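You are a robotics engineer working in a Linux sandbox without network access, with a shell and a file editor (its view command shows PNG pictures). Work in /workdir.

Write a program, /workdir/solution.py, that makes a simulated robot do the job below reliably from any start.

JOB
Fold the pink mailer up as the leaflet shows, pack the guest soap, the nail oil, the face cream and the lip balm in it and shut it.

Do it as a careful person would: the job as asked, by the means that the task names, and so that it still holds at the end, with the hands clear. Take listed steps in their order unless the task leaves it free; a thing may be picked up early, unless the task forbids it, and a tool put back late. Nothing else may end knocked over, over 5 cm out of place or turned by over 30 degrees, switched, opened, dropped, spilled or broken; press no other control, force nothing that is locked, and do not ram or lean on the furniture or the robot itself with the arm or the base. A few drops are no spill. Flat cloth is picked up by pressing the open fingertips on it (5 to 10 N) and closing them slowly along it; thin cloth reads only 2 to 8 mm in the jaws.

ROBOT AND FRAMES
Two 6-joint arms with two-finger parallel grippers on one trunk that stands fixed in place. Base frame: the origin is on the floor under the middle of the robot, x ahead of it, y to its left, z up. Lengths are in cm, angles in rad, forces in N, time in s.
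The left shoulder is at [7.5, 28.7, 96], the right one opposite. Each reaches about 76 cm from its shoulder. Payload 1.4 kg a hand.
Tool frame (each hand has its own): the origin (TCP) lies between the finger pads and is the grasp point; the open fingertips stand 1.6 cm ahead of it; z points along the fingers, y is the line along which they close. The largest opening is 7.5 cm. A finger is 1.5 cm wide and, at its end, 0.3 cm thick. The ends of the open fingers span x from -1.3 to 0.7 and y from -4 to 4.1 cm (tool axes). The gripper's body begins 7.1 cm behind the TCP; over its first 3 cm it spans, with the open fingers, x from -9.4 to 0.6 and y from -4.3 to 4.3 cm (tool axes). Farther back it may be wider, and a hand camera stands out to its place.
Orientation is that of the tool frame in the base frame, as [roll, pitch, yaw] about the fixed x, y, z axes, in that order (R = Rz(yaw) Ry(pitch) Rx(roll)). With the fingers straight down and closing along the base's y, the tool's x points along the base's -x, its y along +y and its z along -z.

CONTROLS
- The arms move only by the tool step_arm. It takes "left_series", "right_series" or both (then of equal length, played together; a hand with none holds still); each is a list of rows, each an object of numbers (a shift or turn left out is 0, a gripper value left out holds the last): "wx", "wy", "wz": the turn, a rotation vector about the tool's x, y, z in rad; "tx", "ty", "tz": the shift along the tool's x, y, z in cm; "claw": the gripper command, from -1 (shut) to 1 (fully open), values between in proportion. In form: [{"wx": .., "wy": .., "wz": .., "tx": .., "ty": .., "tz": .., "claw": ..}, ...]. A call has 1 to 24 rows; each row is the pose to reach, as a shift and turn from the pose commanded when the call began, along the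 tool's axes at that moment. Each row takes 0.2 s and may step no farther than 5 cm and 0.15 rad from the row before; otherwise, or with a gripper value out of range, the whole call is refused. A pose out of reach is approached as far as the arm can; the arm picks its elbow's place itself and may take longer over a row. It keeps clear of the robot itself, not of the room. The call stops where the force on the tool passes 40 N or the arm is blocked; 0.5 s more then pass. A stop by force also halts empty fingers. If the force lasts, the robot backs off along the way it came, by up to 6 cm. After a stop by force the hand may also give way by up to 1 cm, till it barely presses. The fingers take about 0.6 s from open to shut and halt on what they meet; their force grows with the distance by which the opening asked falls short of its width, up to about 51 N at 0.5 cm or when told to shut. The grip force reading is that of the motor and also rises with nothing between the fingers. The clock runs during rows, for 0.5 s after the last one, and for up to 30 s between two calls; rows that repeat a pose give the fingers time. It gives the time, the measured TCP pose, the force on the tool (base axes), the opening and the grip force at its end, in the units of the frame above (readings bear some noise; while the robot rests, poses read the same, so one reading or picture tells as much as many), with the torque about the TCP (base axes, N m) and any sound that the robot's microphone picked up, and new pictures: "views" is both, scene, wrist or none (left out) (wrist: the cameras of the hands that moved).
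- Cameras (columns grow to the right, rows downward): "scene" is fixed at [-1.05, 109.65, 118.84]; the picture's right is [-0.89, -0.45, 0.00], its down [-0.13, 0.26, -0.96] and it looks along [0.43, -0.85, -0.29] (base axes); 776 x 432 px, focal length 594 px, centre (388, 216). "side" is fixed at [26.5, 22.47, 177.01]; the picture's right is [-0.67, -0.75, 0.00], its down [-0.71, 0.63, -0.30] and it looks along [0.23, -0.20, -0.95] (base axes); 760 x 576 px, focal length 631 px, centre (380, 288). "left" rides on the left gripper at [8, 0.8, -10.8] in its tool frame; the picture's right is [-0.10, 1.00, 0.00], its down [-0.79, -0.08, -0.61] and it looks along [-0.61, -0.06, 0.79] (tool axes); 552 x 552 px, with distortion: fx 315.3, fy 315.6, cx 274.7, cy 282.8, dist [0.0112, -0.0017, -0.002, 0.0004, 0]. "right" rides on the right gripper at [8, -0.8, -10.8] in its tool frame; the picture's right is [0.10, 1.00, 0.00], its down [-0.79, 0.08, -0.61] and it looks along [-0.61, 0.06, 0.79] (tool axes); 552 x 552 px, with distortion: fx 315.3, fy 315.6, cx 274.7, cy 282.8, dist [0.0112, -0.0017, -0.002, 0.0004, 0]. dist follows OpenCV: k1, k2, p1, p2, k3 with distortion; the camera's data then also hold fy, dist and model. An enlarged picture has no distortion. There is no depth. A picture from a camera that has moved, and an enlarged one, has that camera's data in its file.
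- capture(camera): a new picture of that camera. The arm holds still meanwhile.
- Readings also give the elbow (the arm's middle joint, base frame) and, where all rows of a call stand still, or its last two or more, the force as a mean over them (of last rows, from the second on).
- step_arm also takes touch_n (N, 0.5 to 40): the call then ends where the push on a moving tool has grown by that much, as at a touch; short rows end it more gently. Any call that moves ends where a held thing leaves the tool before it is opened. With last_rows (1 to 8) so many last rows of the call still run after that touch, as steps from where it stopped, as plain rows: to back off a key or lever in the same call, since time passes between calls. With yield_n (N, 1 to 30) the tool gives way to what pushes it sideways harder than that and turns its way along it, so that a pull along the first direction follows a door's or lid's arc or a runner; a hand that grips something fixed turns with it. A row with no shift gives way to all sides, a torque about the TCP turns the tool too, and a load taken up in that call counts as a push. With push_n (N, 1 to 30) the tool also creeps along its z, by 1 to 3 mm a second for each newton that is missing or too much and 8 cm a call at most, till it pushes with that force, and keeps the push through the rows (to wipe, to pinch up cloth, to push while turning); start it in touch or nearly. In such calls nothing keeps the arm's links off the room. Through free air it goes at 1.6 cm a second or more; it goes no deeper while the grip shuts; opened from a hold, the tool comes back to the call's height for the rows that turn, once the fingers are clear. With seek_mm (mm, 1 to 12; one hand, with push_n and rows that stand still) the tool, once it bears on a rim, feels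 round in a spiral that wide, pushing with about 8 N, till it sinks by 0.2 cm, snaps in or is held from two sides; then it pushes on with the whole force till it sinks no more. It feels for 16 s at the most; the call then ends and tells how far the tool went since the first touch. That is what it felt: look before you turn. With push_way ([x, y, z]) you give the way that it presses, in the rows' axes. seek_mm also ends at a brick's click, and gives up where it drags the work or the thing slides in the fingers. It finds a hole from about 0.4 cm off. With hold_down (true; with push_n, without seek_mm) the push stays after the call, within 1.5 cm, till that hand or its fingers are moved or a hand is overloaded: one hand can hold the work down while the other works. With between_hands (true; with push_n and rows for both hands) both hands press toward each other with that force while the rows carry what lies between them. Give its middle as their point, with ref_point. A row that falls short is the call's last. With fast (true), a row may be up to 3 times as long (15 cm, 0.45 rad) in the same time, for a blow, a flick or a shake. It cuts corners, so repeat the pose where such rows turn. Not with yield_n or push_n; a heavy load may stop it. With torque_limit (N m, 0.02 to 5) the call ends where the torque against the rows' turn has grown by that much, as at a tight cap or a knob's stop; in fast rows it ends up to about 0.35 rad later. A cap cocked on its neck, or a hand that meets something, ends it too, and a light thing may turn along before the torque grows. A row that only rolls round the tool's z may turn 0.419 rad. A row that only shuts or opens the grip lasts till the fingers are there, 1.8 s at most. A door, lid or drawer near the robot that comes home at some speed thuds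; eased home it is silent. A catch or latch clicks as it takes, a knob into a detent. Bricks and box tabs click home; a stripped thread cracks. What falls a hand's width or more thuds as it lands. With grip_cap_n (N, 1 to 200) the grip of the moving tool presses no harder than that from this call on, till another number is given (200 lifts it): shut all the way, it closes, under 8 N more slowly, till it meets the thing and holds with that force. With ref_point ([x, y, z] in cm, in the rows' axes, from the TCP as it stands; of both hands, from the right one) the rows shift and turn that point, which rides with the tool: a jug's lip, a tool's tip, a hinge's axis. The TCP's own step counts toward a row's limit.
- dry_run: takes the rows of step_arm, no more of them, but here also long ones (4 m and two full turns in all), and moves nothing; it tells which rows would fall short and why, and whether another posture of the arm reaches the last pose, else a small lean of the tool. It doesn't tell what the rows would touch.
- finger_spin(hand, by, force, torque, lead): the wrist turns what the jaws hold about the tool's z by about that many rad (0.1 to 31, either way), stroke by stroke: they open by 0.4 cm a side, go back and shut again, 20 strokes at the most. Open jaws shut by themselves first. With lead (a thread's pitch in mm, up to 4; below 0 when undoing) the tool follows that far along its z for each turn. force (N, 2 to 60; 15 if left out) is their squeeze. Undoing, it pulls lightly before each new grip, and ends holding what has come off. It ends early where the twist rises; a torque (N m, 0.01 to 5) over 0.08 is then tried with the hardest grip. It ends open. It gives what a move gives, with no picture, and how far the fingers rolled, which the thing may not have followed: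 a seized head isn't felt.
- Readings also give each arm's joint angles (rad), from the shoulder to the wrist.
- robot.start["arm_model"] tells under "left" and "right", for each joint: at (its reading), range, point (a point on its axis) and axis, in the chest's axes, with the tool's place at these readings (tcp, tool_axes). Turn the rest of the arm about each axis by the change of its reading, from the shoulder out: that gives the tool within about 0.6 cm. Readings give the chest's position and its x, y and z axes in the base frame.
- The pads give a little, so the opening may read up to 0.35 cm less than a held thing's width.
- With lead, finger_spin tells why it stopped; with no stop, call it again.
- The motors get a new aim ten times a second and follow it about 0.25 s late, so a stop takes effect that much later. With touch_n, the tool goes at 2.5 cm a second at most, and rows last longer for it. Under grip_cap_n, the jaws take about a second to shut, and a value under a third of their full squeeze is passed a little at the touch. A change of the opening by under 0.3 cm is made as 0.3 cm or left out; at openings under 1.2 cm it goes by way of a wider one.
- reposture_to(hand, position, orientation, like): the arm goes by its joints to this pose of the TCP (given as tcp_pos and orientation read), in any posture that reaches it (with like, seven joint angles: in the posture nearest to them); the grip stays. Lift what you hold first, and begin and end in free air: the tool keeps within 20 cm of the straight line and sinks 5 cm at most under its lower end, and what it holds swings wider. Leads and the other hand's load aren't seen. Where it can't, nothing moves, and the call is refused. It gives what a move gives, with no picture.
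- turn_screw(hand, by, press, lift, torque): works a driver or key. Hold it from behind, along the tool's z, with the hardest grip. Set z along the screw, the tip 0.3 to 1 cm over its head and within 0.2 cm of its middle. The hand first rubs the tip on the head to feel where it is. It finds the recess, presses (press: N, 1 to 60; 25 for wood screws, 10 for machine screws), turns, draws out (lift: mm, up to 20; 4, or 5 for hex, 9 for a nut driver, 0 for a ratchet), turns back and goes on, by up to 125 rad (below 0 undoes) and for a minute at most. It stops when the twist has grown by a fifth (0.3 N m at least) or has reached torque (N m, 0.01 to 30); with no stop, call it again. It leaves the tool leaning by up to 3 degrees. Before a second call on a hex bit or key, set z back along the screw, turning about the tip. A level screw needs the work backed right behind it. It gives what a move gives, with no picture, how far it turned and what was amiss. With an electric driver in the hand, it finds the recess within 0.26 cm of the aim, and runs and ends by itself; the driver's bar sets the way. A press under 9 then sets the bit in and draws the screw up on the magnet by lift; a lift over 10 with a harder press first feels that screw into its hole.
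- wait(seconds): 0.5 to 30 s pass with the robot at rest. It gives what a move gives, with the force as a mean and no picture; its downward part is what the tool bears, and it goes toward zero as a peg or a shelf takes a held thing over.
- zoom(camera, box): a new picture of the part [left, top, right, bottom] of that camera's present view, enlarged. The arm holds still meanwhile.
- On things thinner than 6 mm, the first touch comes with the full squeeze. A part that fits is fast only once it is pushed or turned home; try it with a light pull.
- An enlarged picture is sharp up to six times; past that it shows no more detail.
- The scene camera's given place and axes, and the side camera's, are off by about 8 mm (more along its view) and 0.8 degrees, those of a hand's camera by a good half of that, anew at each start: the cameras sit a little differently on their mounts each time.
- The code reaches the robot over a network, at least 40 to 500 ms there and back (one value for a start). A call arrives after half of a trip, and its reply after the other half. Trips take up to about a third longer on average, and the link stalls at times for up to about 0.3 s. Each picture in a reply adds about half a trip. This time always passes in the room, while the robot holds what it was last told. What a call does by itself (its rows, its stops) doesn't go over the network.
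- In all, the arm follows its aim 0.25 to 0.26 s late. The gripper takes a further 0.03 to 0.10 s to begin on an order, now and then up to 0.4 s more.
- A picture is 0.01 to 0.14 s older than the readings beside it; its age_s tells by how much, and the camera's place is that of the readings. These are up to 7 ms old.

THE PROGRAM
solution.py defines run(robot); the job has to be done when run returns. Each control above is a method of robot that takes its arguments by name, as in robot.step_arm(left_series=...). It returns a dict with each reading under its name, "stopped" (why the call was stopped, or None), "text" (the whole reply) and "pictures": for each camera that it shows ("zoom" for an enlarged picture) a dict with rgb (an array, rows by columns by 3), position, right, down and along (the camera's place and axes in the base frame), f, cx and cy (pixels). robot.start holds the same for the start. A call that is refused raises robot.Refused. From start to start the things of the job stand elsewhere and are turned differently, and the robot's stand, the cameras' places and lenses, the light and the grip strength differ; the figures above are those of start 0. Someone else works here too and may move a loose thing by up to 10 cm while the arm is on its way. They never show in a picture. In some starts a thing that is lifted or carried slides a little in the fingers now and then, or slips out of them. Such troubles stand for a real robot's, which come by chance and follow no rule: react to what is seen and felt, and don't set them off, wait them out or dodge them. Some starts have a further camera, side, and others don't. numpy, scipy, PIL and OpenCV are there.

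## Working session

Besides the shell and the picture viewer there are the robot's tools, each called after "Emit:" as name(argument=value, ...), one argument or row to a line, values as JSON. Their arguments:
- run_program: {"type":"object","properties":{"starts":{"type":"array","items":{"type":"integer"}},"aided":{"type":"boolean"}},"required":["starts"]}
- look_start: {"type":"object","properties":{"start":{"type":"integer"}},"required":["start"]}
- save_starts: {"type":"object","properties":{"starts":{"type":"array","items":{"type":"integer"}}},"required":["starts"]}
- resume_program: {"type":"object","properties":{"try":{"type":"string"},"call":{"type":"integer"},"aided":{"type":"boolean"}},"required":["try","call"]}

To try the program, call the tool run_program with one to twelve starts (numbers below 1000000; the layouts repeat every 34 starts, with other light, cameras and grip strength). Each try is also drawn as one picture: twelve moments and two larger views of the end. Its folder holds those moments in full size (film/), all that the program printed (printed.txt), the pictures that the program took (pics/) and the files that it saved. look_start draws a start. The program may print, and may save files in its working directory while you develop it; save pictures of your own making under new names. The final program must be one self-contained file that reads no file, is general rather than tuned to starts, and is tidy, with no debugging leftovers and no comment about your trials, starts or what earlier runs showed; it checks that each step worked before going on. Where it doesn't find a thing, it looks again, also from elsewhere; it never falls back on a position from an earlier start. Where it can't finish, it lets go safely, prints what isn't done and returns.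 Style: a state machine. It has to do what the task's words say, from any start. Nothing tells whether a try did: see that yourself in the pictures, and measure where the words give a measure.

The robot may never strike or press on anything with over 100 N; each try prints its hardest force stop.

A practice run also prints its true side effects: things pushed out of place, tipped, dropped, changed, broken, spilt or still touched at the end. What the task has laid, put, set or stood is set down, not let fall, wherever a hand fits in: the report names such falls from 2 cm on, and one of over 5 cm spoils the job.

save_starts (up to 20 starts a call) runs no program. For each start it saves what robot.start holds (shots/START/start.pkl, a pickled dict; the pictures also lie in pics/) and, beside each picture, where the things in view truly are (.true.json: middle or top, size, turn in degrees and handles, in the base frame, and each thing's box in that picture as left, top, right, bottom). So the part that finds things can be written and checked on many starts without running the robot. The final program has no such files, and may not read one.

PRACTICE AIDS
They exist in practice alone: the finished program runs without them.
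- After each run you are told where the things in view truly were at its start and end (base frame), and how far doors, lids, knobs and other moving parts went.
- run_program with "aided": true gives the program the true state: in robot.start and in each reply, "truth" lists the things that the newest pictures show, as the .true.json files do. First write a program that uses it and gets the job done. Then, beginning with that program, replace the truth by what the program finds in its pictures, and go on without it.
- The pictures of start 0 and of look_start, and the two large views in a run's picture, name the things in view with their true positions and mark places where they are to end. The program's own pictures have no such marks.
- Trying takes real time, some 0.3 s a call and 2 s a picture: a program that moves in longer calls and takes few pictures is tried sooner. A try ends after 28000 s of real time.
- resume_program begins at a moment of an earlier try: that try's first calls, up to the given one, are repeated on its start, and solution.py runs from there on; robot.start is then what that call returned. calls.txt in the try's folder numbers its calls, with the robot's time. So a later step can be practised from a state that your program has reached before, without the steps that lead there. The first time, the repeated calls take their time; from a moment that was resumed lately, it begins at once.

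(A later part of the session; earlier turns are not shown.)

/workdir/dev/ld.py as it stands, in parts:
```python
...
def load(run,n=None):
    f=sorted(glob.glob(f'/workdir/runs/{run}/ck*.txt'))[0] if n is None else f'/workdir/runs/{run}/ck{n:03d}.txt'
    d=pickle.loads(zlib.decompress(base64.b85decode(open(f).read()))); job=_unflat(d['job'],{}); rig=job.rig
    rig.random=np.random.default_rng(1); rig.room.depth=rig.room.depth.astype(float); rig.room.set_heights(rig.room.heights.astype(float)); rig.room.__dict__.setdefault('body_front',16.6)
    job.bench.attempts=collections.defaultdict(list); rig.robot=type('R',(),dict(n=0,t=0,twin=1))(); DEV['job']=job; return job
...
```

View /workdir/pics/sheet.png

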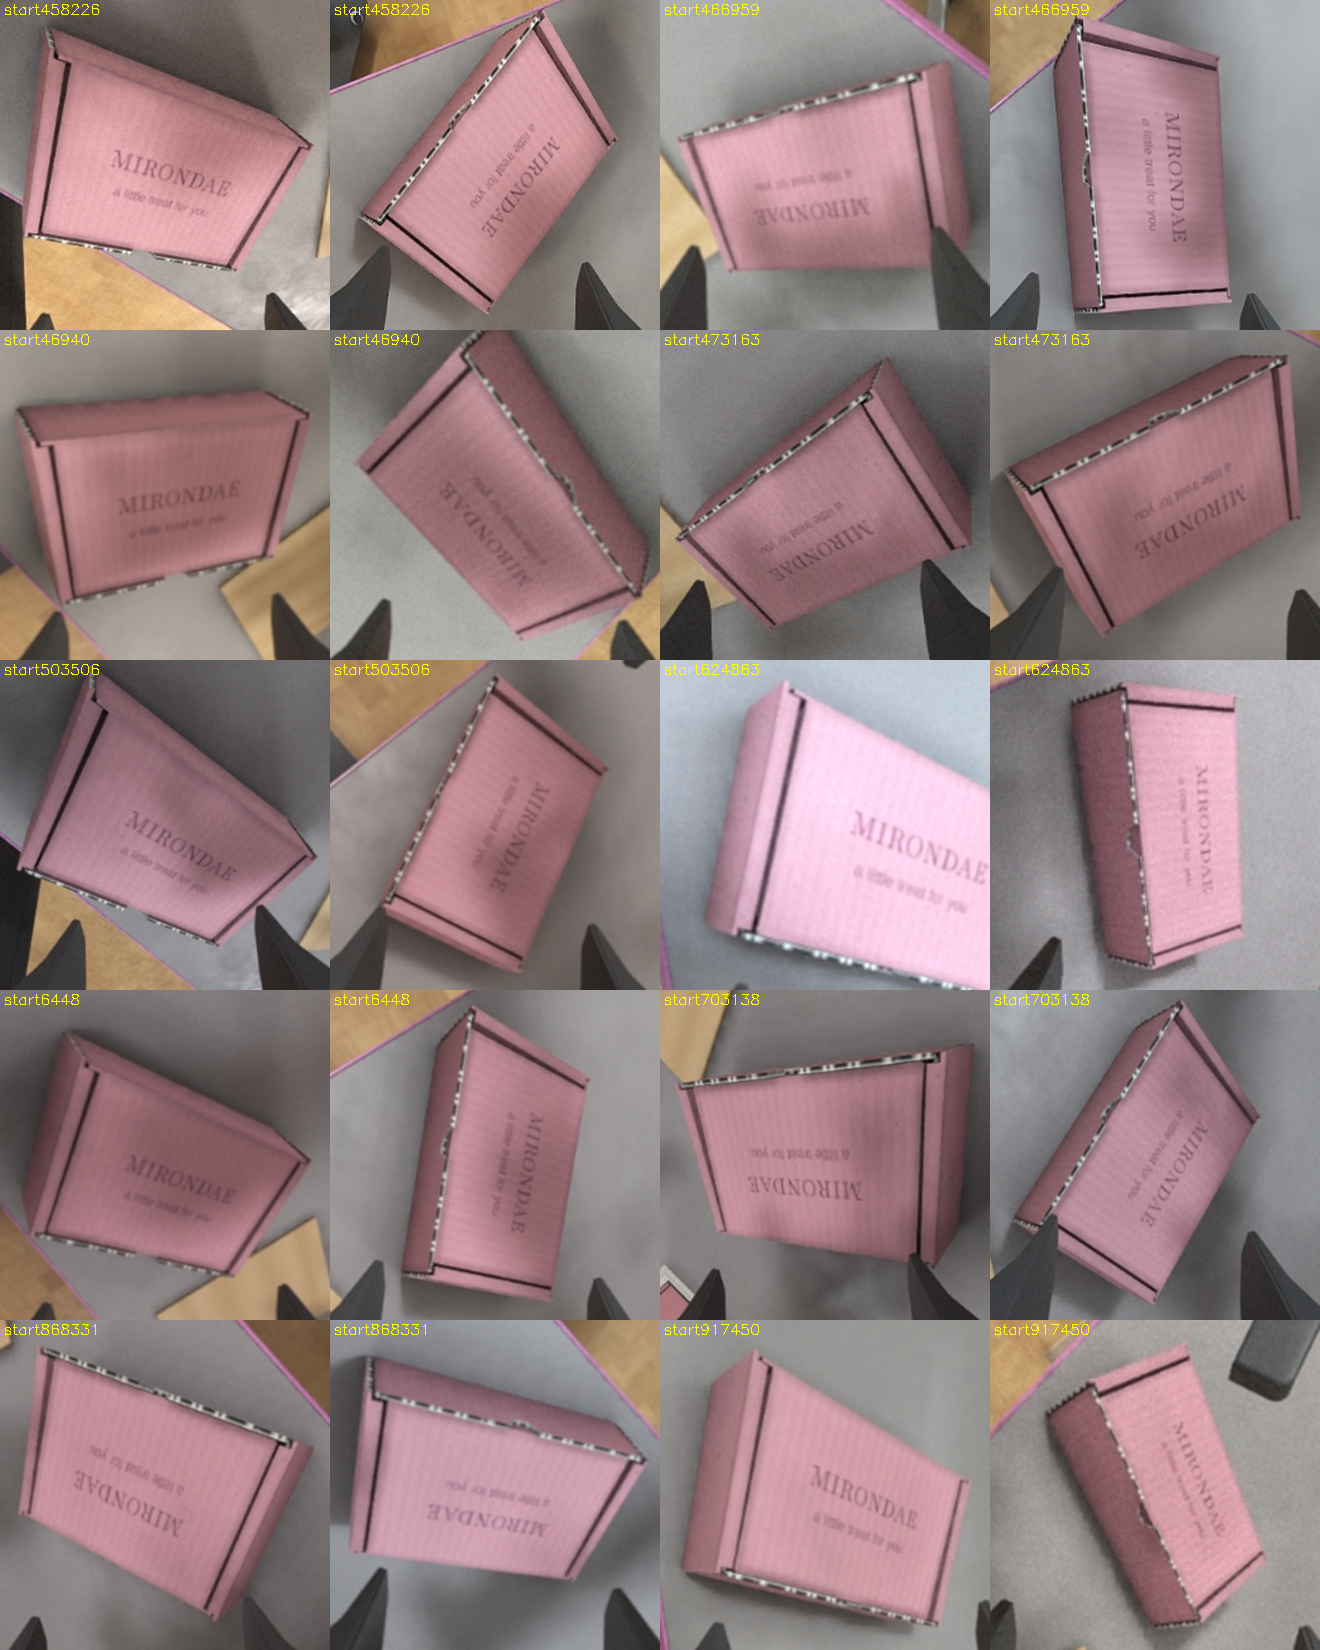

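View /workdir/runs/085_start46940/film.png

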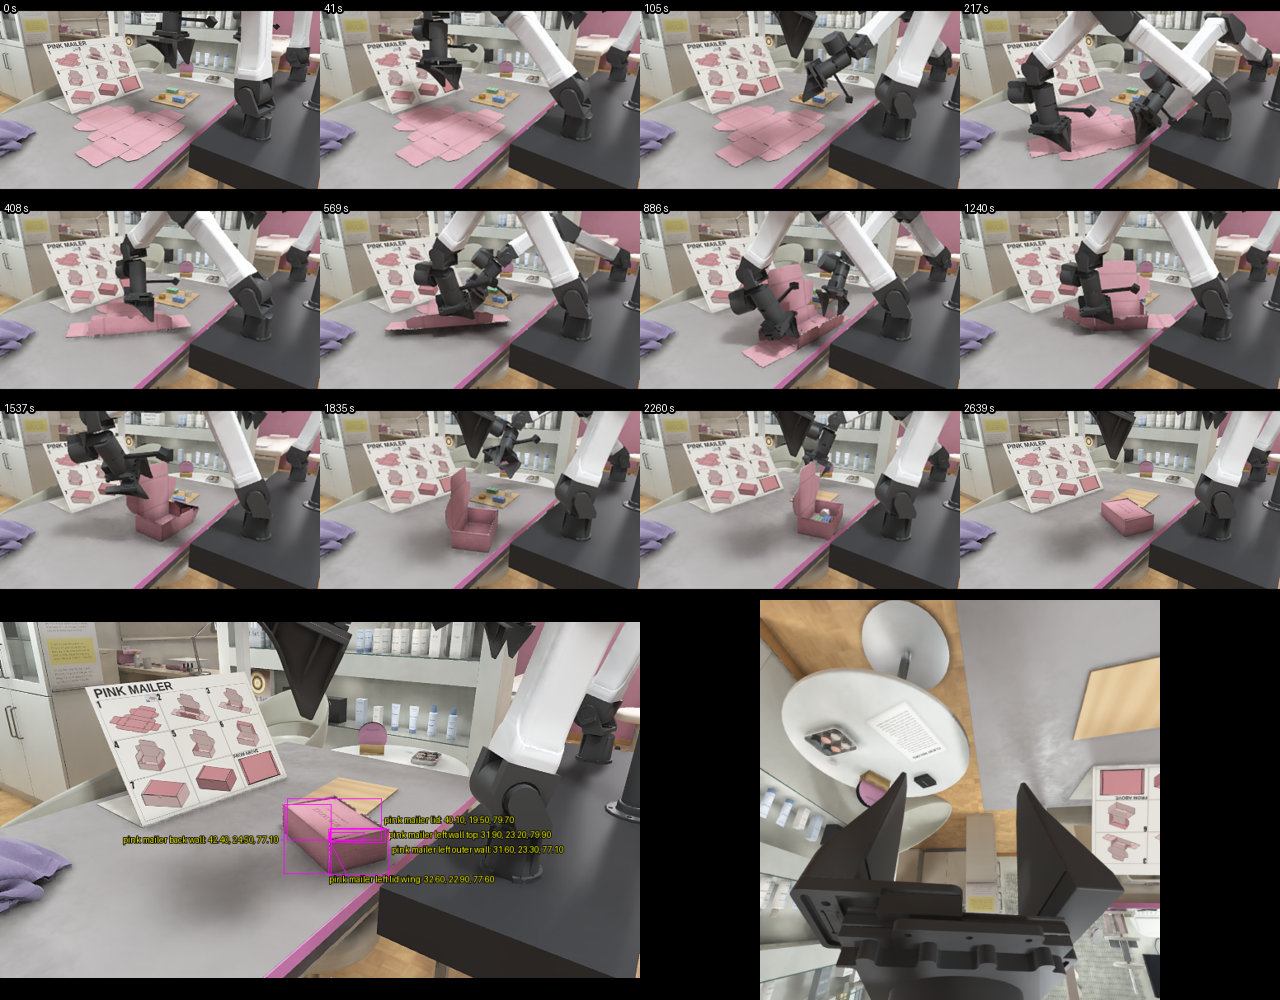

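View /workdir/runs/085_start503506/film.png

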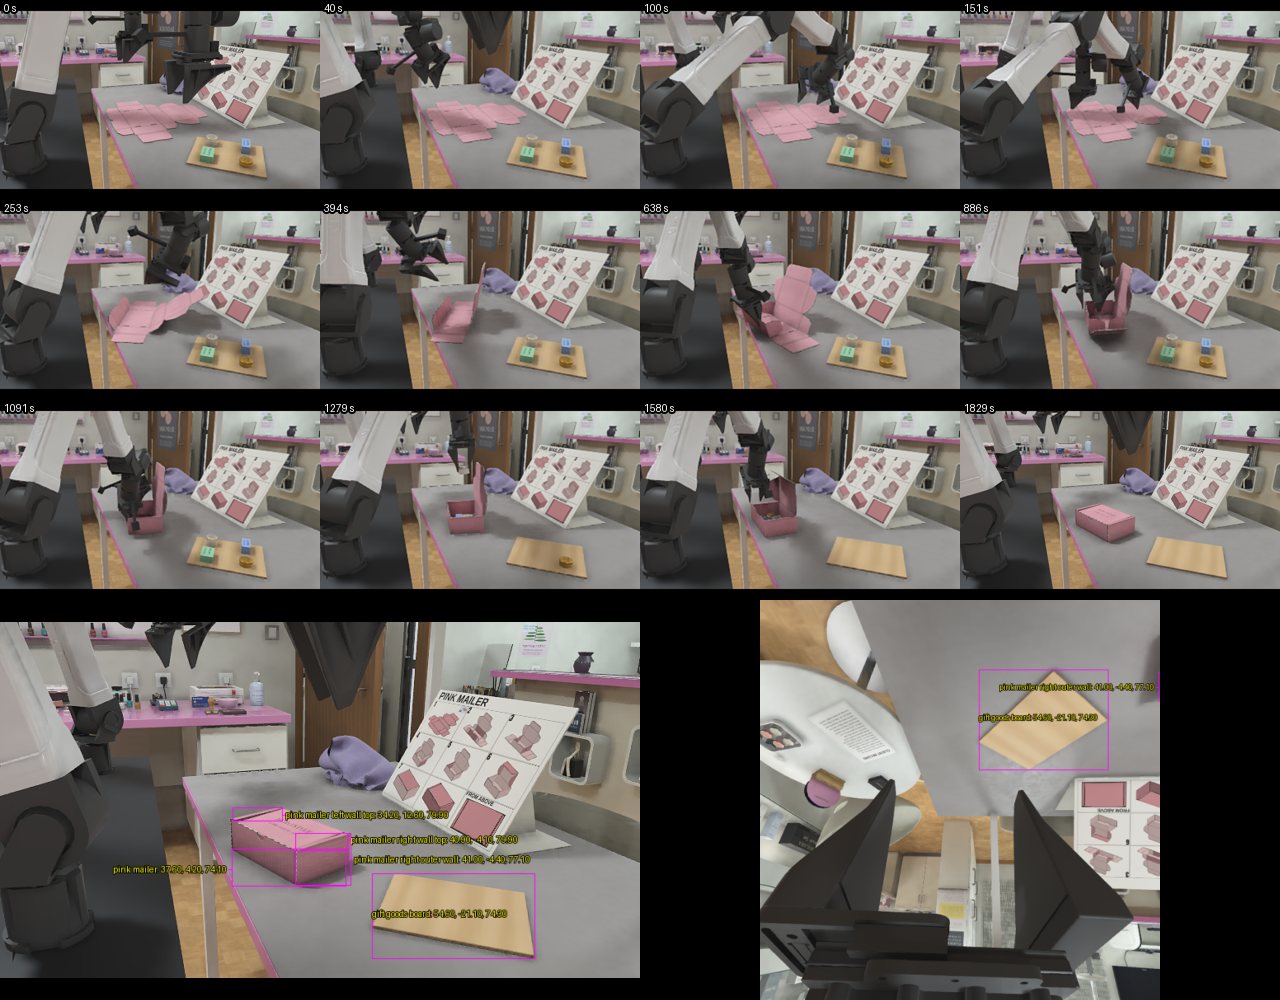

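```bash
cd /workdir && cat > dev/last.py <<'EOF'
"""python dev/last.py RUN_startS from to step W COLS name: wrist pictures counted from the end"""
import cv2,numpy as np,glob,sys,os
a,b,s,w,c=map(int,sys.argv[2:7]); ims=[]
fs=sorted(glob.glob(f'/workdir/runs/{sys.argv[1]}/pics/*.png'),key=lambda f:int(os.path.basename(f).split('_')[0]))
for f in fs[-a:len(fs)-b:s]:
    im=cv2.resize(cv2.imread(f)[:440],(w,w*440//552),interpolation=cv2.INTER_AREA); cv2.putText(im,os.path.basename(f)[:-4]+f' -{len(fs)-fs.index(f)}',(3,14),0,.45,(0,255,255),1); ims.append(im)
ims+=[ims[0]*0]*(-len(ims)%c); cv2.imwrite(f'/workdir/pics/{sys.argv[7]}.png',np.vstack([np.hstack(ims[k:k+c]) for k in range(0,len(ims),c)]))
EOF
python dev/last.py 085_start503506 18 6 1 330 4 a; python dev/last.py 085_start46940 62 6 1 210 8 b
```

```text
(no output)
```

View /workdir/pics/a.png

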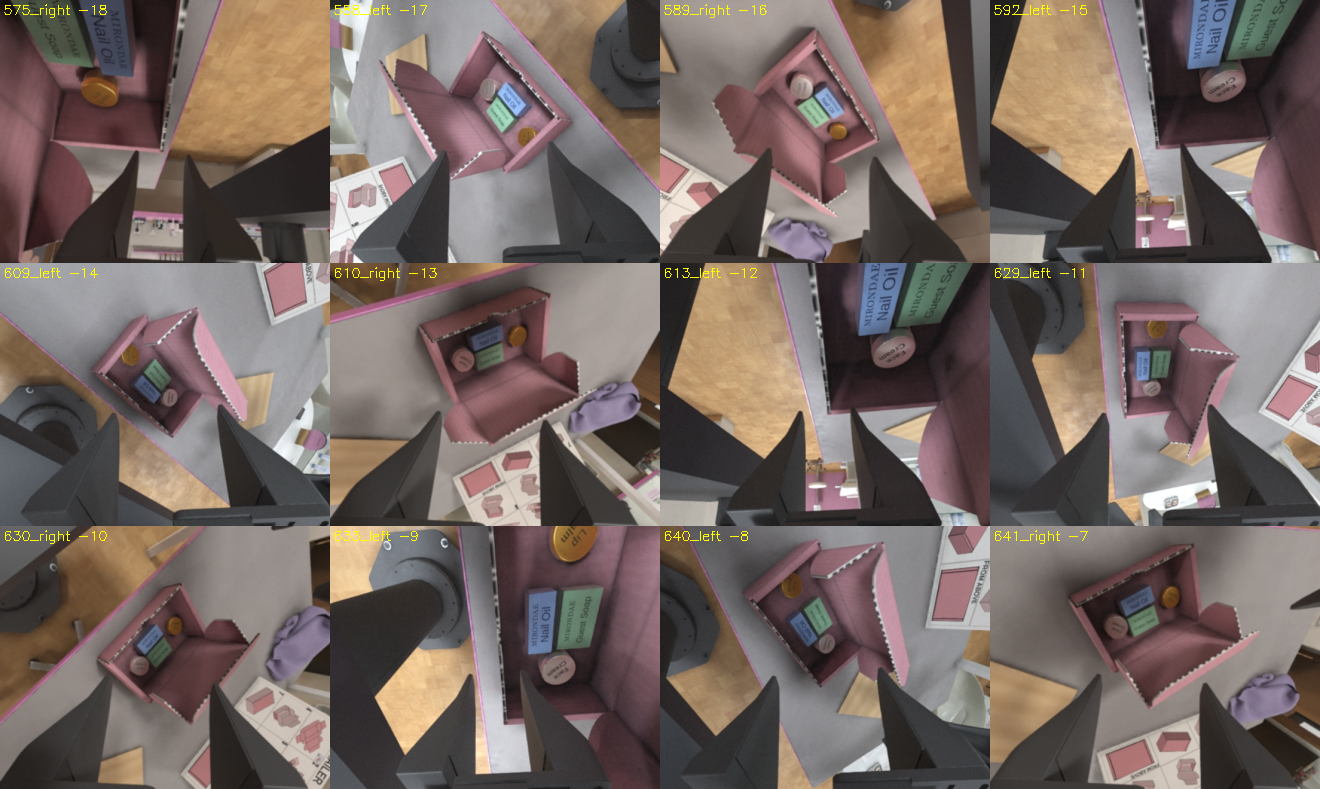

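View /workdir/pics/b.png

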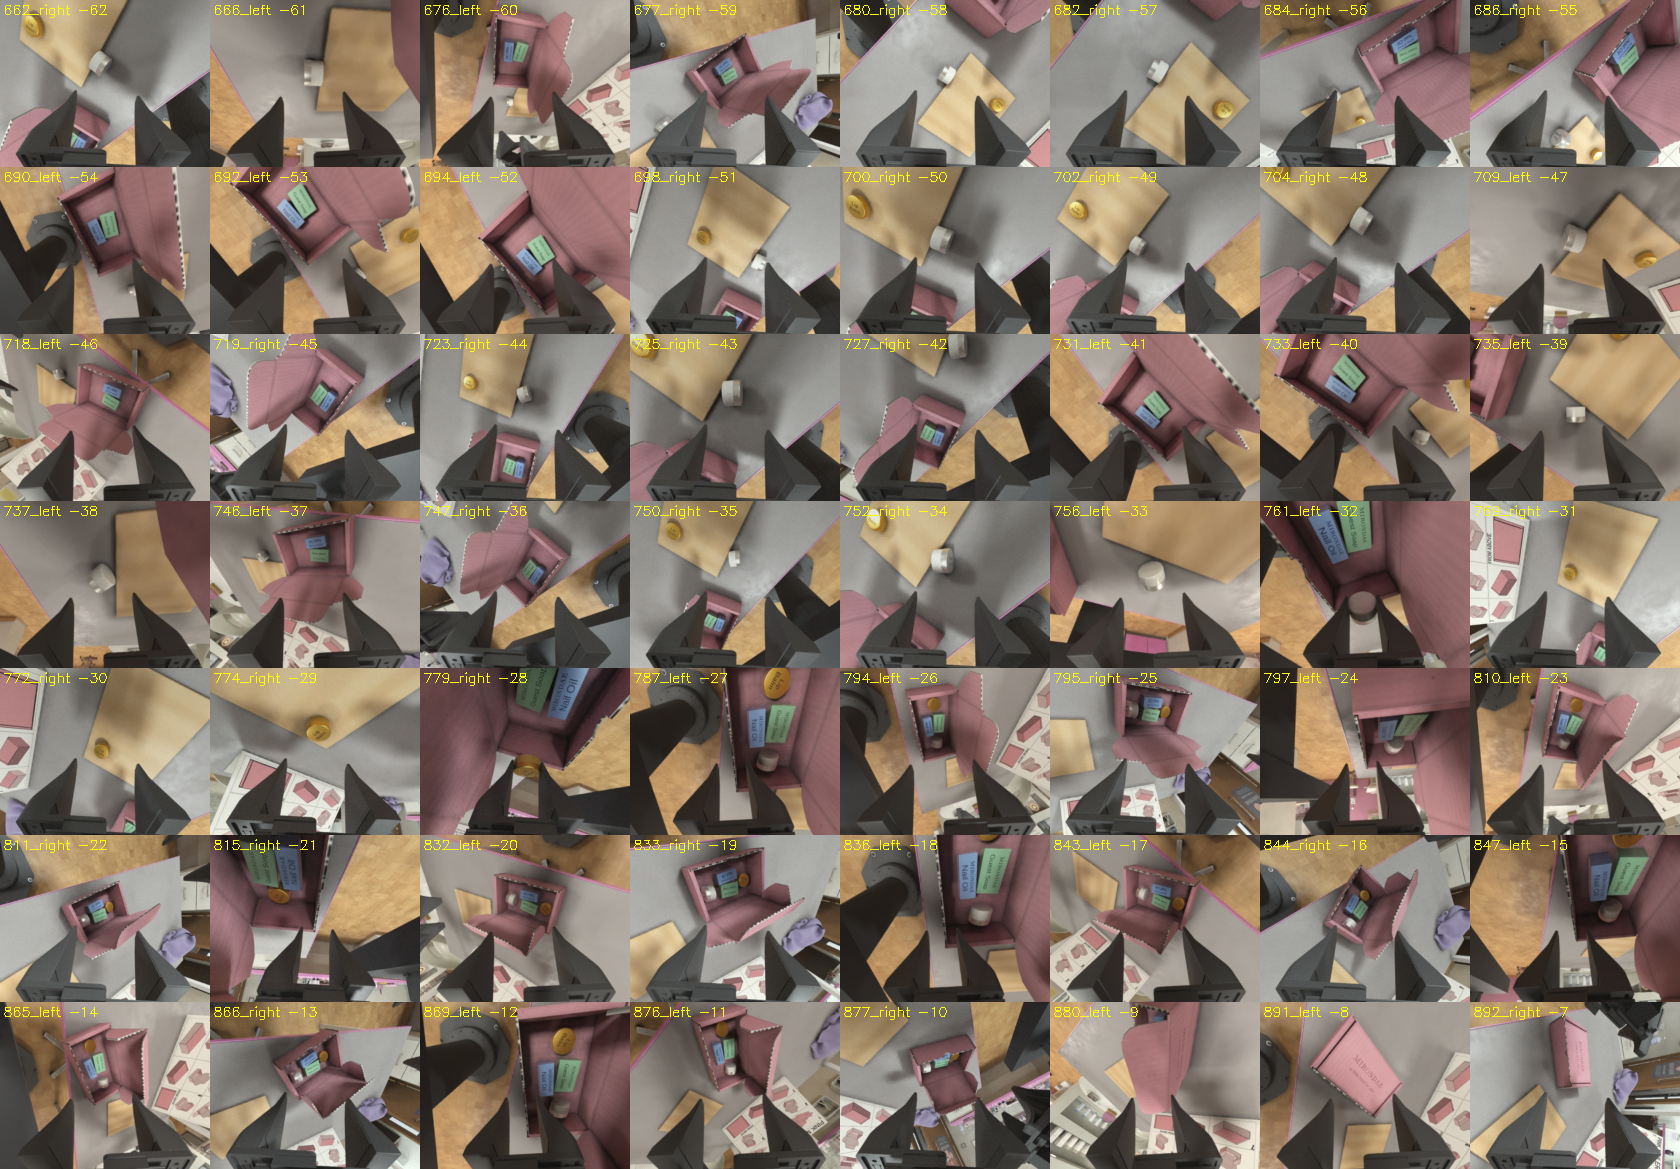

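```bash
cd /workdir && python dev/last.py 085_start46940 82 62 1 300 5 b; sed -n 585,640p runs/085_start46940/calls.txt | awk '{printf "%s:%s:%s%s ", $1,$2,substr($4,1,4),$5}'; cat src/i_pack.py
```

```text
585:1975.6:step 586:1980.2:step 587:1982.3:step 588:1988.0:step 589:1990.1:step 590:1992.5:step 591:1993.4:repo 592:1993.5:capt 593:1995.0:step 594:1997.1:step 595:1998.9:step 596:2000.8:step 597:2002.5:step 598:2005.8:step 599:2006.7:repo 600:2006.8:capt 601:2007.1:capt 602:2011.6:step 603:2014.1:step 604:2014.3:capt 605:2016.5:step 606:2016.7:capt 607:2023.0:step 608:2028.6:step 609:2030.5:step 610:2030.6:capt 611:2033.3:step 612:2038.5:step 613:2039.8:step 614:2042.3:step 615:2044.2:step 616:2046.0:step 617:2049.8:step 618:2053.8:step 619:2054.0:capt 620:2054.3:capt 621:2059.6:step 622:2061.6:step 623:2061.8:capt 624:2063.4:step 625:2063.6:capt 626:2066.1:step 627:2066.2:capt 628:2068.4:step 629:2068.5:capt 630:2072.8:step 631:2078.4:step 632:2079.2:step 633:2079.4:capt 634:2081.1:step 635:2081.3:capt 636:2083.1:step 637:2083.2:capt 638:2089.0:step 639:2090.9:step 640:2096.1:step 

# ---------------------------------------------------------------- packing

GENTLY, FIRMLY = 8.0, 200.0  # N in a grip
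RELEASE = 1.0  # how far the fingers open to let go


@dataclasses.dataclass
class Grips:
    """Ways to take a good: the tool's poses in its frame, the widths in the jaws, and their merits for each hand."""
    poses: np.ndarray
    widths: np.ndarray
    merits: dict

    @property
    def possible(self):
        return np.isfinite(list(self.merits.values())).any(0)


def goods_gaps(goods, balls, radii):
    return np.min([(good.distance(balls) - radii).min(-1) for good in goods] + [np.full(balls.shape[:-2], 9.0)], 0)


def putting_in(mailer, random, good, grips, packed):
    """The cartons are set down across the middle of the box, the jars at its ends. Each way has a spot and a grip."""
    chosen = random.choice(np.flatnonzero(grips.possible), 40000)
    either, turned = random.choice([-1, 1], (2, len(chosen)))
    if good.round:
        u, v = random.uniform(-0.7, 1.3, len(chosen)), either * random.uniform(5.0, 5.5, len(chosen))
        yaws = random.normal(90 * turned, 12) * DEG - np.arctan2(grips.poses[chosen, 0, 1], -grips.poses[chosen, 1, 1])
    else:
        u, v = either * random.uniform(1.2, 2.6, len(chosen)) + 0.2, random.uniform(-0.15, 0.15, len(chosen))
        yaws = random.normal(90 * turned, 3) * DEG

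    def vacant(spots):
        rims = apply(spots, good.rim() * [1, 1, 0])
        return (rims[..., 0].min(1) > -3.8) & (goods_gaps(packed, rims, 0) > 0.6)

    def finger_gaps(poses, openings):
        return goods_gaps(packed, hand_balls(poses, openings), HAND_BALLS[:, 3])

    spots = shift(u, v, CARD) @ turn(EZ, yaws)
    fits = in_batches(vacant, spots)
    stroke = Stroke(mailer, random, fits.sum(), held=False, behind=0.0, pace=0.6)
    stroke.spots, stroke.grips = spots[fits], chosen[fits]
    stroke.suits = {hand: merits[stroke.grips] for hand, merits in grips.merits.items()}
    tilt, widths = stroke.between(0, 14 * DEG), grips.widths[stroke.grips]
    tilted = shift(u[fits], v[fits], CARD + 1.7 * tilt) @ turn(EY, -tilt) @ turn(EZ, yaws[fits])
    poses = tilted @ grips.poses[stroke.grips]
    stroke.costs += tilt / 2
    for height, spread in ((7.3, 0), (3.5, 0), (0, 0), (0, RELEASE), (3.5, RELEASE), (7.3, RELEASE)):
        stroke.add(pose=shift(-0.2 * max(height - 3.5, 0), 0, height) @ poses, opening=widths + spread)
    stroke.gaps = np.minimum(stroke.gaps, 3 * in_batches(finger_gaps, poses, widths + RELEASE))
    return stroke


class Packer:
    """Finds the goods and puts them in the box."""

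    def __init__(self, bench):
        self.bench, self.rig, self.goods = bench, bench.rig, list_goods()

    def outside(self, but=None):
        """The goods that are known to lie outside the box."""
        return [good for good in self.goods if good is not but and good.pose is not None and not good.packed]

    def in_box(self, places):
        return panel_at(apply(inv(self.bench.mailer.pose), places)) == NAMES.index('base')

    def foot(self, places):
        """The height of what a good would stand on at these places."""
        return np.where(self.in_box(places), CARD, np.where(self.rig.room.free[grid_cells(places)], 0.0, BOARD))

    def haunts(self, good):
        """Where to look for a good: where it was, on the board, in the box, and then ever farther around."""
        room, box = self.rig.room, apply(self.bench.mailer.pose, spot(0, [0, -4.5, 4.5], 0))
        first = room.board if good.pose is None else good.pose[:3, 3]
        others = GRID[24:70:15, 20:115:15][room.depth[24:70:15, 20:115:15] > 0]
        others = others[np.argsort(np.linalg.norm(others - first, axis=1))]
        return [first, (first + box[0]) / 2, *box, room.board, *others]

    def sight(self, good, view, near, radius):
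        """Where a view shows a good, and how well; off the table or on tall things, it is something else."""
        pose, match = good.find(view, near, radius, self.foot, self.rig.random)
        return pose, match * (0 <= self.rig.room.heights[grid_cells(pose[:3, 3])] < 8)

    def locate(self, good):
        """Looks until two views agree on where a good lies; other goods that show are noted too."""
        rig, bench = self.rig, self.bench
        for (enough, border), target in itertools.product(((0.82, 10), (0.76, -8), (0.68, 25)), self.haunts(good)):
            hand = 'right' if target[1] < border else 'left'
            bench.park(OTHER[hand])
            with contextlib.suppress(Trouble):
                rig.face(hand, target, 29, bench.shapes(hand))
                view = rig.view(hand)
                found = {other: self.sight(other, view, target, 19) for other in self.goods if not other.packed}
                for other, (pose, match) in found.items():
                    if match > 0.82 and not self.in_box(pose[None, :3, 3])[0]:
                        other.pose = pose
                pose, match = found[good]
                if match > enough - 0.15:
                    rig.face(hand, pose[:3, 3], 21, bench.shapes(hand))
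                    pose, match = self.sight(good, rig.view(hand), pose[:3, 3], 2)
                    if match > enough:
                        good.packed = self.in_box(pose[None, :3, 3])[0]
                        good.pose = inv(bench.mailer.pose) @ pose if good.packed else pose
                        return rig.room.set_heights(rig.room.heights, self.outside())
        raise Trouble(f'the {good.name} is not to be seen')

    def grips(self, good, makeshift=False, count=1200):
        """Grips with the pads on a good's sides, rated for where it lies; makeshift ones may be askew and tight."""
        random = self.rig.random
        quarter, pitch = random.integers(0, 4, count), random.uniform(-56, 35, count)
        skew = random.uniform(-16, 16, count) * (makeshift and not good.round)
        heading = 90 * quarter + skew + good.round * random.uniform(0, 90, count)
        poses = turn(EZ, heading * DEG) @ hand_pose(spot(-0.15 - pitch / 70, 0, 0.45), 0, 0, pitch)
        merits = {}
        for hand, arm in self.rig.arms.items():
            q = arm.model.joints(shift(z=[0, 5.5]) @ (good.pose @ poses)[:, None])
            balls = np.nan_to_num(arm_balls(arm.model, q, WIDE))
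            above = np.where(BEHIND_TIP < 9, np.inf, self.rig.room.gaps(balls) + 1.0 * makeshift)
            above = np.minimum(above, balls[..., 2] - BALL_RADII - TABLE)
            room = np.minimum(above.min(-1) + 1, self.rig.room.body_gap(balls))
            things = goods_gaps([self.bench.mailer, *self.outside(good)], balls, BALL_RADII)
            merits[hand] = worth([(ease(q, 0.6).min(1) - 0.04) / 0.2, room.min(1) / 1.5, (things.min(1) - 0.3) / 1.5])
        return Grips(poses, np.array(good.size)[1 - quarter % 2] + np.abs(skew) / 50, merits)

    def take(self, good, hand, grip, width):
        """Takes a good and lifts it, after a last look from just above."""
        rig, arm = self.rig, self.rig.arms[hand]
        self.bench.park(OTHER[hand])
        rig.travel(hand, arm.model.joints(shift(z=5.5) @ good.pose @ grip), WIDE, self.bench.shapes(hand))
        pose, match = self.sight(good, rig.view(hand), good.pose[:3, 3], 2)
        change = as_six(inv(good.pose) @ pose)
        change[5] = 0 if good.round else wrap(2 * change[5]) / 2
        if match < 0.55 or np.linalg.norm(change * [1, 1, 0, 0, 0, 5]) > 1.5:
            raise Trouble(f'the {good.name} has been moved')
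        good.pose = good.pose @ nudge(change)
        self.bench.follow(hand, shift(z=[5, 4, 3, 2.2, 1.4, 0.7, 0.2, 0, 0]) @ good.pose @ grip, WIDE)
        rig.grip(hand, 0.0, GENTLY)
        arm.load = apply(inv(grip), np.r_[good.rim(), good.rim() * [1, 1, 0]])
        self.check_hold(good, hand, width)
        self.bench.follow(hand, shift(z=[0.4, 1, 2, 3, 4, 5, 5.5]) @ good.pose @ grip, 0.0)
        self.check_hold(good, hand, width)

    def check_hold(self, good, hand, width):
        if abs(self.rig.arms[hand].jaws - width + 0.1) > 0.5:
            raise Trouble(f'the {good.name} is not in the {hand} hand')

    def set_down(self, hand, down, up):
        """Lowers what a hand holds, lets go of it and rises; tells whether it was still in the hand."""
        arm = self.rig.arms[hand]
        self.bench.follow(hand, np.r_[down, shift(z=[-0.2, -0.2]) @ down[-1]], 0.0)
        width, arm.load = arm.jaws, None
        self.rig.grip(hand, min(width + RELEASE, WIDE), GENTLY)
        self.bench.follow(hand, up, arm.opening)
        self.rig.grip(hand, min(arm.opening + 0.4, WIDE), FIRMLY)
        return width > 1

    def put_at(self, good, hand, grip, pose):
        """Sets a good down on the table or the board."""
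        down = shift(z=np.r_[5.5:0:-0.7, 0]) @ pose @ grip
        self.rig.travel(hand, self.rig.arms[hand].model.joints(down[0]), 0.0, self.bench.shapes(hand))
        self.set_down(hand, down, down[::-1])
        good.pose = pose

    @contextlib.contextmanager
    def holding(self, good, hand, grip, width):
        """Takes a good; on any trouble, it is put back if the hand still has it."""
        arm = self.rig.arms[hand]
        try:
            self.take(good, hand, grip, width)
            yield
        except Trouble:
            if arm.load is not None and arm.jaws > 1 and tip_of(arm.pose)[2] > TABLE + 3:
                self.put_at(good, hand, grip, good.pose)
            elif arm.load is not None:
                self.set_down(hand, shift(z=[0.2]) @ arm.pose, shift(z=np.arange(1.0, 7)) @ arm.pose)
            raise

    def relay(self, good, grips):
        """Sets a good down on the bare table where both hands can take it in many ways."""
        room, random = self.rig.room, self.rig.random
        hand = max(SIDE, key=lambda hand: grips.merits[hand].max())
        best = grips.merits[hand].argmax()
        places = random.uniform([28, -30, -np.pi], [52, 5, np.pi], (3000, 3))
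        poses = on_table(places)
        q = self.rig.arms[hand].model.joints(shift(z=[0, 5.5]) @ (poses @ grips.poses[best])[:, None])
        balls = np.nan_to_num(arm_balls(self.rig.arms[hand].model, q, WIDE))
        things = [self.bench.mailer, *self.outside(good)]
        gaps = np.min([room.gaps(balls).min(-1) + 1, room.body_gap(balls), goods_gaps(things, balls, BALL_RADII)], 0)
        bare = (room.near[(5, *grid_cells(places))] <= 0) * (room.depth[grid_cells(places)] - 5)
        apart = goods_gaps(things, poses[:, None, :3, 3], 4)
        scores = worth([ease(q).min(1) / 0.3, gaps.min(1) / 1.5, bare, apart / 6]) + grips.merits[hand][best]
        scores -= np.linalg.norm(places[:, :2] - [44, -12], axis=1) / 40
        if not np.isfinite(scores.max()):
            raise Trouble(f'the {good.name} is out of reach')
        with self.holding(good, hand, grips.poses[best], grips.widths[best]):
            self.put_at(good, hand, grips.poses[best], poses[scores.argmax()])

    def make_room(self, good):
        """Moves the mailer away from a good that no hand can get at."""
        mailer = self.bench.mailer
        places = mailer.place + self.rig.random.normal(0, [8, 12, 0.2], (400, 3))
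        now, *then = cdist(np.r_[[mailer.place], places][:, :2], good.pose[None, :2, 3])[:, 0]
        places = places[(then > now + 8) & self.rig.room.takes(mailer, places)]
        if now > 28 or not self.bench.move(sorted(places, key=lambda place: np.linalg.norm(place - mailer.place))):
            raise Trouble(f'the {good.name} is out of reach')

    def pack(self, good):
        """Puts a good in the box, or first brings the two to where that can be done."""
        bench = self.bench
        self.locate(good)
        if good.packed:
            return
        grips = self.grips(good)
        if not grips.possible.any():
            grips = self.grips(good, makeshift=True, count=3000)
            return self.relay(good, grips) if grips.possible.any() else self.make_room(good)
        stroke = putting_in(bench.mailer, self.rig.random, good, grips, [other for other in self.goods if other.packed])
        before, plan = bench.mailer, bench.prepare(stroke, -1.3)
        if plan is not None:
            grip = stroke.grips[plan.way]
            down, up = (bench.placed([stroke.leg(plan.way, k) for k in keys])[0] for keys in ((1, 2), (4, 5)))
            with self.holding(good, plan.hand, grips.poses[grip], grips.widths[grip]):
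                bench.approach(plan.hand, bench.mailer.pose @ stroke.keys[0].pose[None, plan.way], 0.0)
                bench.confirm(plan.hand)
                self.check_hold(good, plan.hand, grips.widths[grip])
                good.packed = self.set_down(plan.hand, down, up)
            good.pose = stroke.spots[plan.way] if good.packed else bench.mailer.pose @ stroke.spots[plan.way]
            self.rig.room.set_heights(self.rig.room.heights, self.outside(good))
        elif bench.mailer is before:
            self.relay(good, grips)
```

View /workdir/pics/b.png

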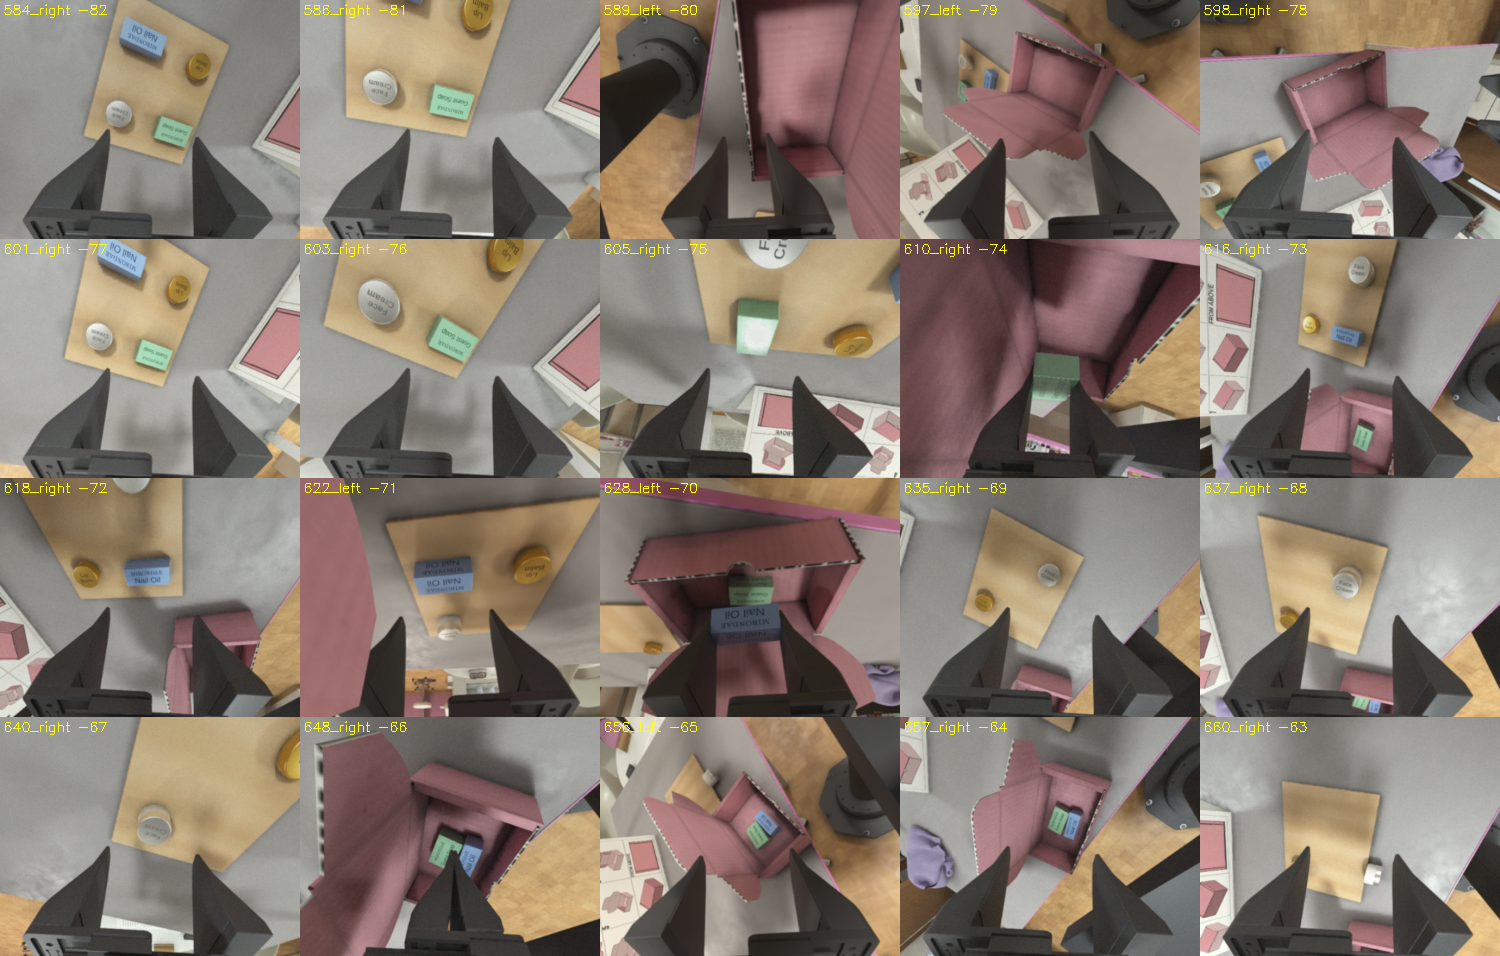

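```bash
cd /workdir && for d in runs/085_start*; do echo -n "$(basename $d) n=$(wc -l < $d/calls.txt) re-anchored at: "; awk '$1>60 && $4=="reposture_to"{printf "%s ",$1}' $d/calls.txt; echo; done
cat > /tmp/c.py <<'EOF'
import cv2,numpy as np,glob,os,json
rows=[]
for d in sorted(glob.glob('/workdir/runs/085_start*')):
    if '46940' in d: continue
    calls=[l.split() for l in open(d+'/calls.txt')]; caps=[k for k,c in enumerate(calls) if c[3]=='capture']
    fs=[f for f in sorted(glob.glob(d+'/pics/*.png'),key=lambda f:int(os.path.basename(f).split('_')[0])) if '/000_' not in f]
    assert len(fs)==len(caps),(d,len(fs),len(caps))
    ims=[]
    for f in fs[-85:-14]:
        if json.load(open(f[:-3]+'json'))['position'][2]>104: continue
        im=cv2.imread(f); b,g,r=(cv2.blur(im.astype(float),(3,3))+2).transpose(2,0,1)
        k=caps[fs.index(f)]
        if calls[k-1][3]=='capture' or calls[k+1][3]=='capture': continue
        dark=(im[330:400,190:362].max(2)<75).mean()
        if dark>.25: im=cv2.resize(im[60:380,116:436],(104,104),interpolation=cv2.INTER_AREA); cv2.putText(im,os.path.basename(f)[:5],(2,10),0,.35,(0,255,255),1); ims.append(im)
    ims=ims[-16:]; ims+=[ims[0]*0]*(16-len(ims)); row=np.hstack(ims); cv2.putText(row,d.split('start')[1],(2,100),0,.45,(255,255,0),1); rows.append(row)
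cv2.imwrite('/workdir/pics/a.png',np.vstack(rows))
EOF
python /tmp/c.py; python dev/lint.py; grep -nE "open\(|pickle|truth|imwrite|imread|print\(|^import|^from" solution.py
```

```text
085_start458226 n=551 re-anchored at: 130 132 
085_start466959 n=611 re-anchored at: 118 120 378 380 585 587 
085_start46940 n=850 re-anchored at: 73 75 434 436 591 599 
085_start473163 n=601 re-anchored at: 307 309 
085_start503506 n=609 re-anchored at: 362 364 
085_start624863 n=604 re-anchored at: 297 299 
085_start6448 n=603 re-anchored at: 366 368 
085_start703138 n=611 re-anchored at: 
085_start868331 n=509 re-anchored at: 271 273 322 324 493 495 
085_start917450 n=633 re-anchored at: 605 608 
used once: ['__name__', '__getitem__']
long []
6:import collections
7:import contextlib
8:import dataclasses
9:import functools
10:import itertools
11:import re
13:import cv2
14:import numpy as np
15:from scipy import ndimage
16:from scipy.spatial import ConvexHull
17:from scipy.spatial.distance import cdist
18:from scipy.spatial.transform import Rotation
2742:        print('The mailer is folded, packed and shut.')
2753:        print(f'Stopped at {state.__name__} ({trouble}): {"; ".join(undone)}.')
```

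View /workdir/pics/a.png

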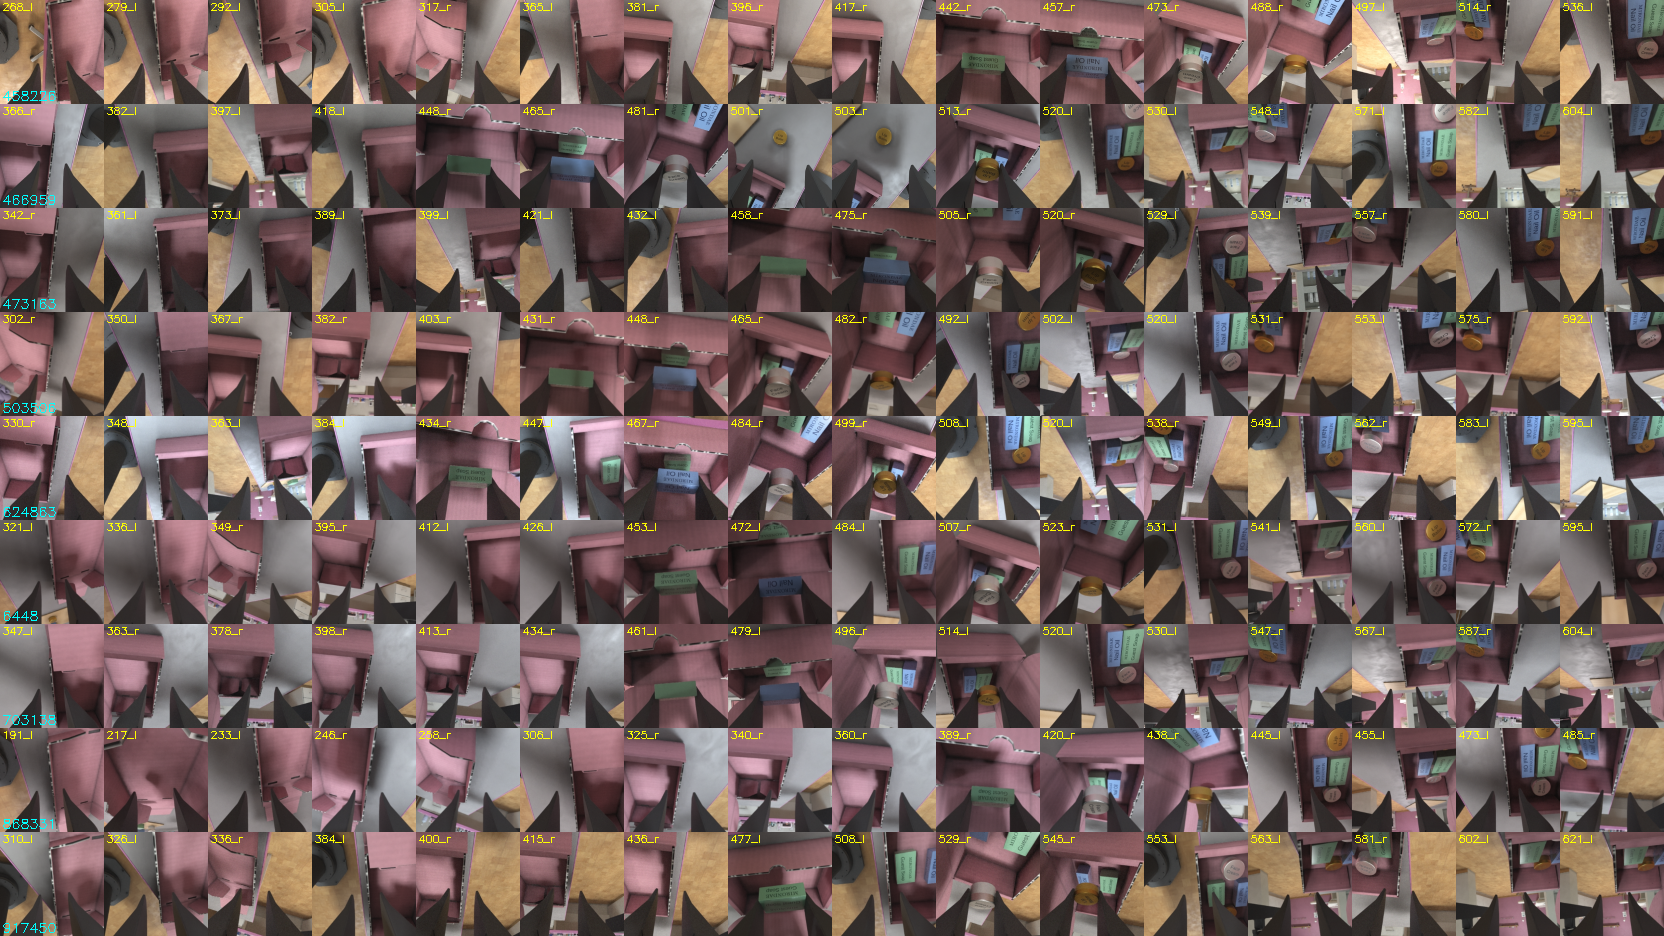

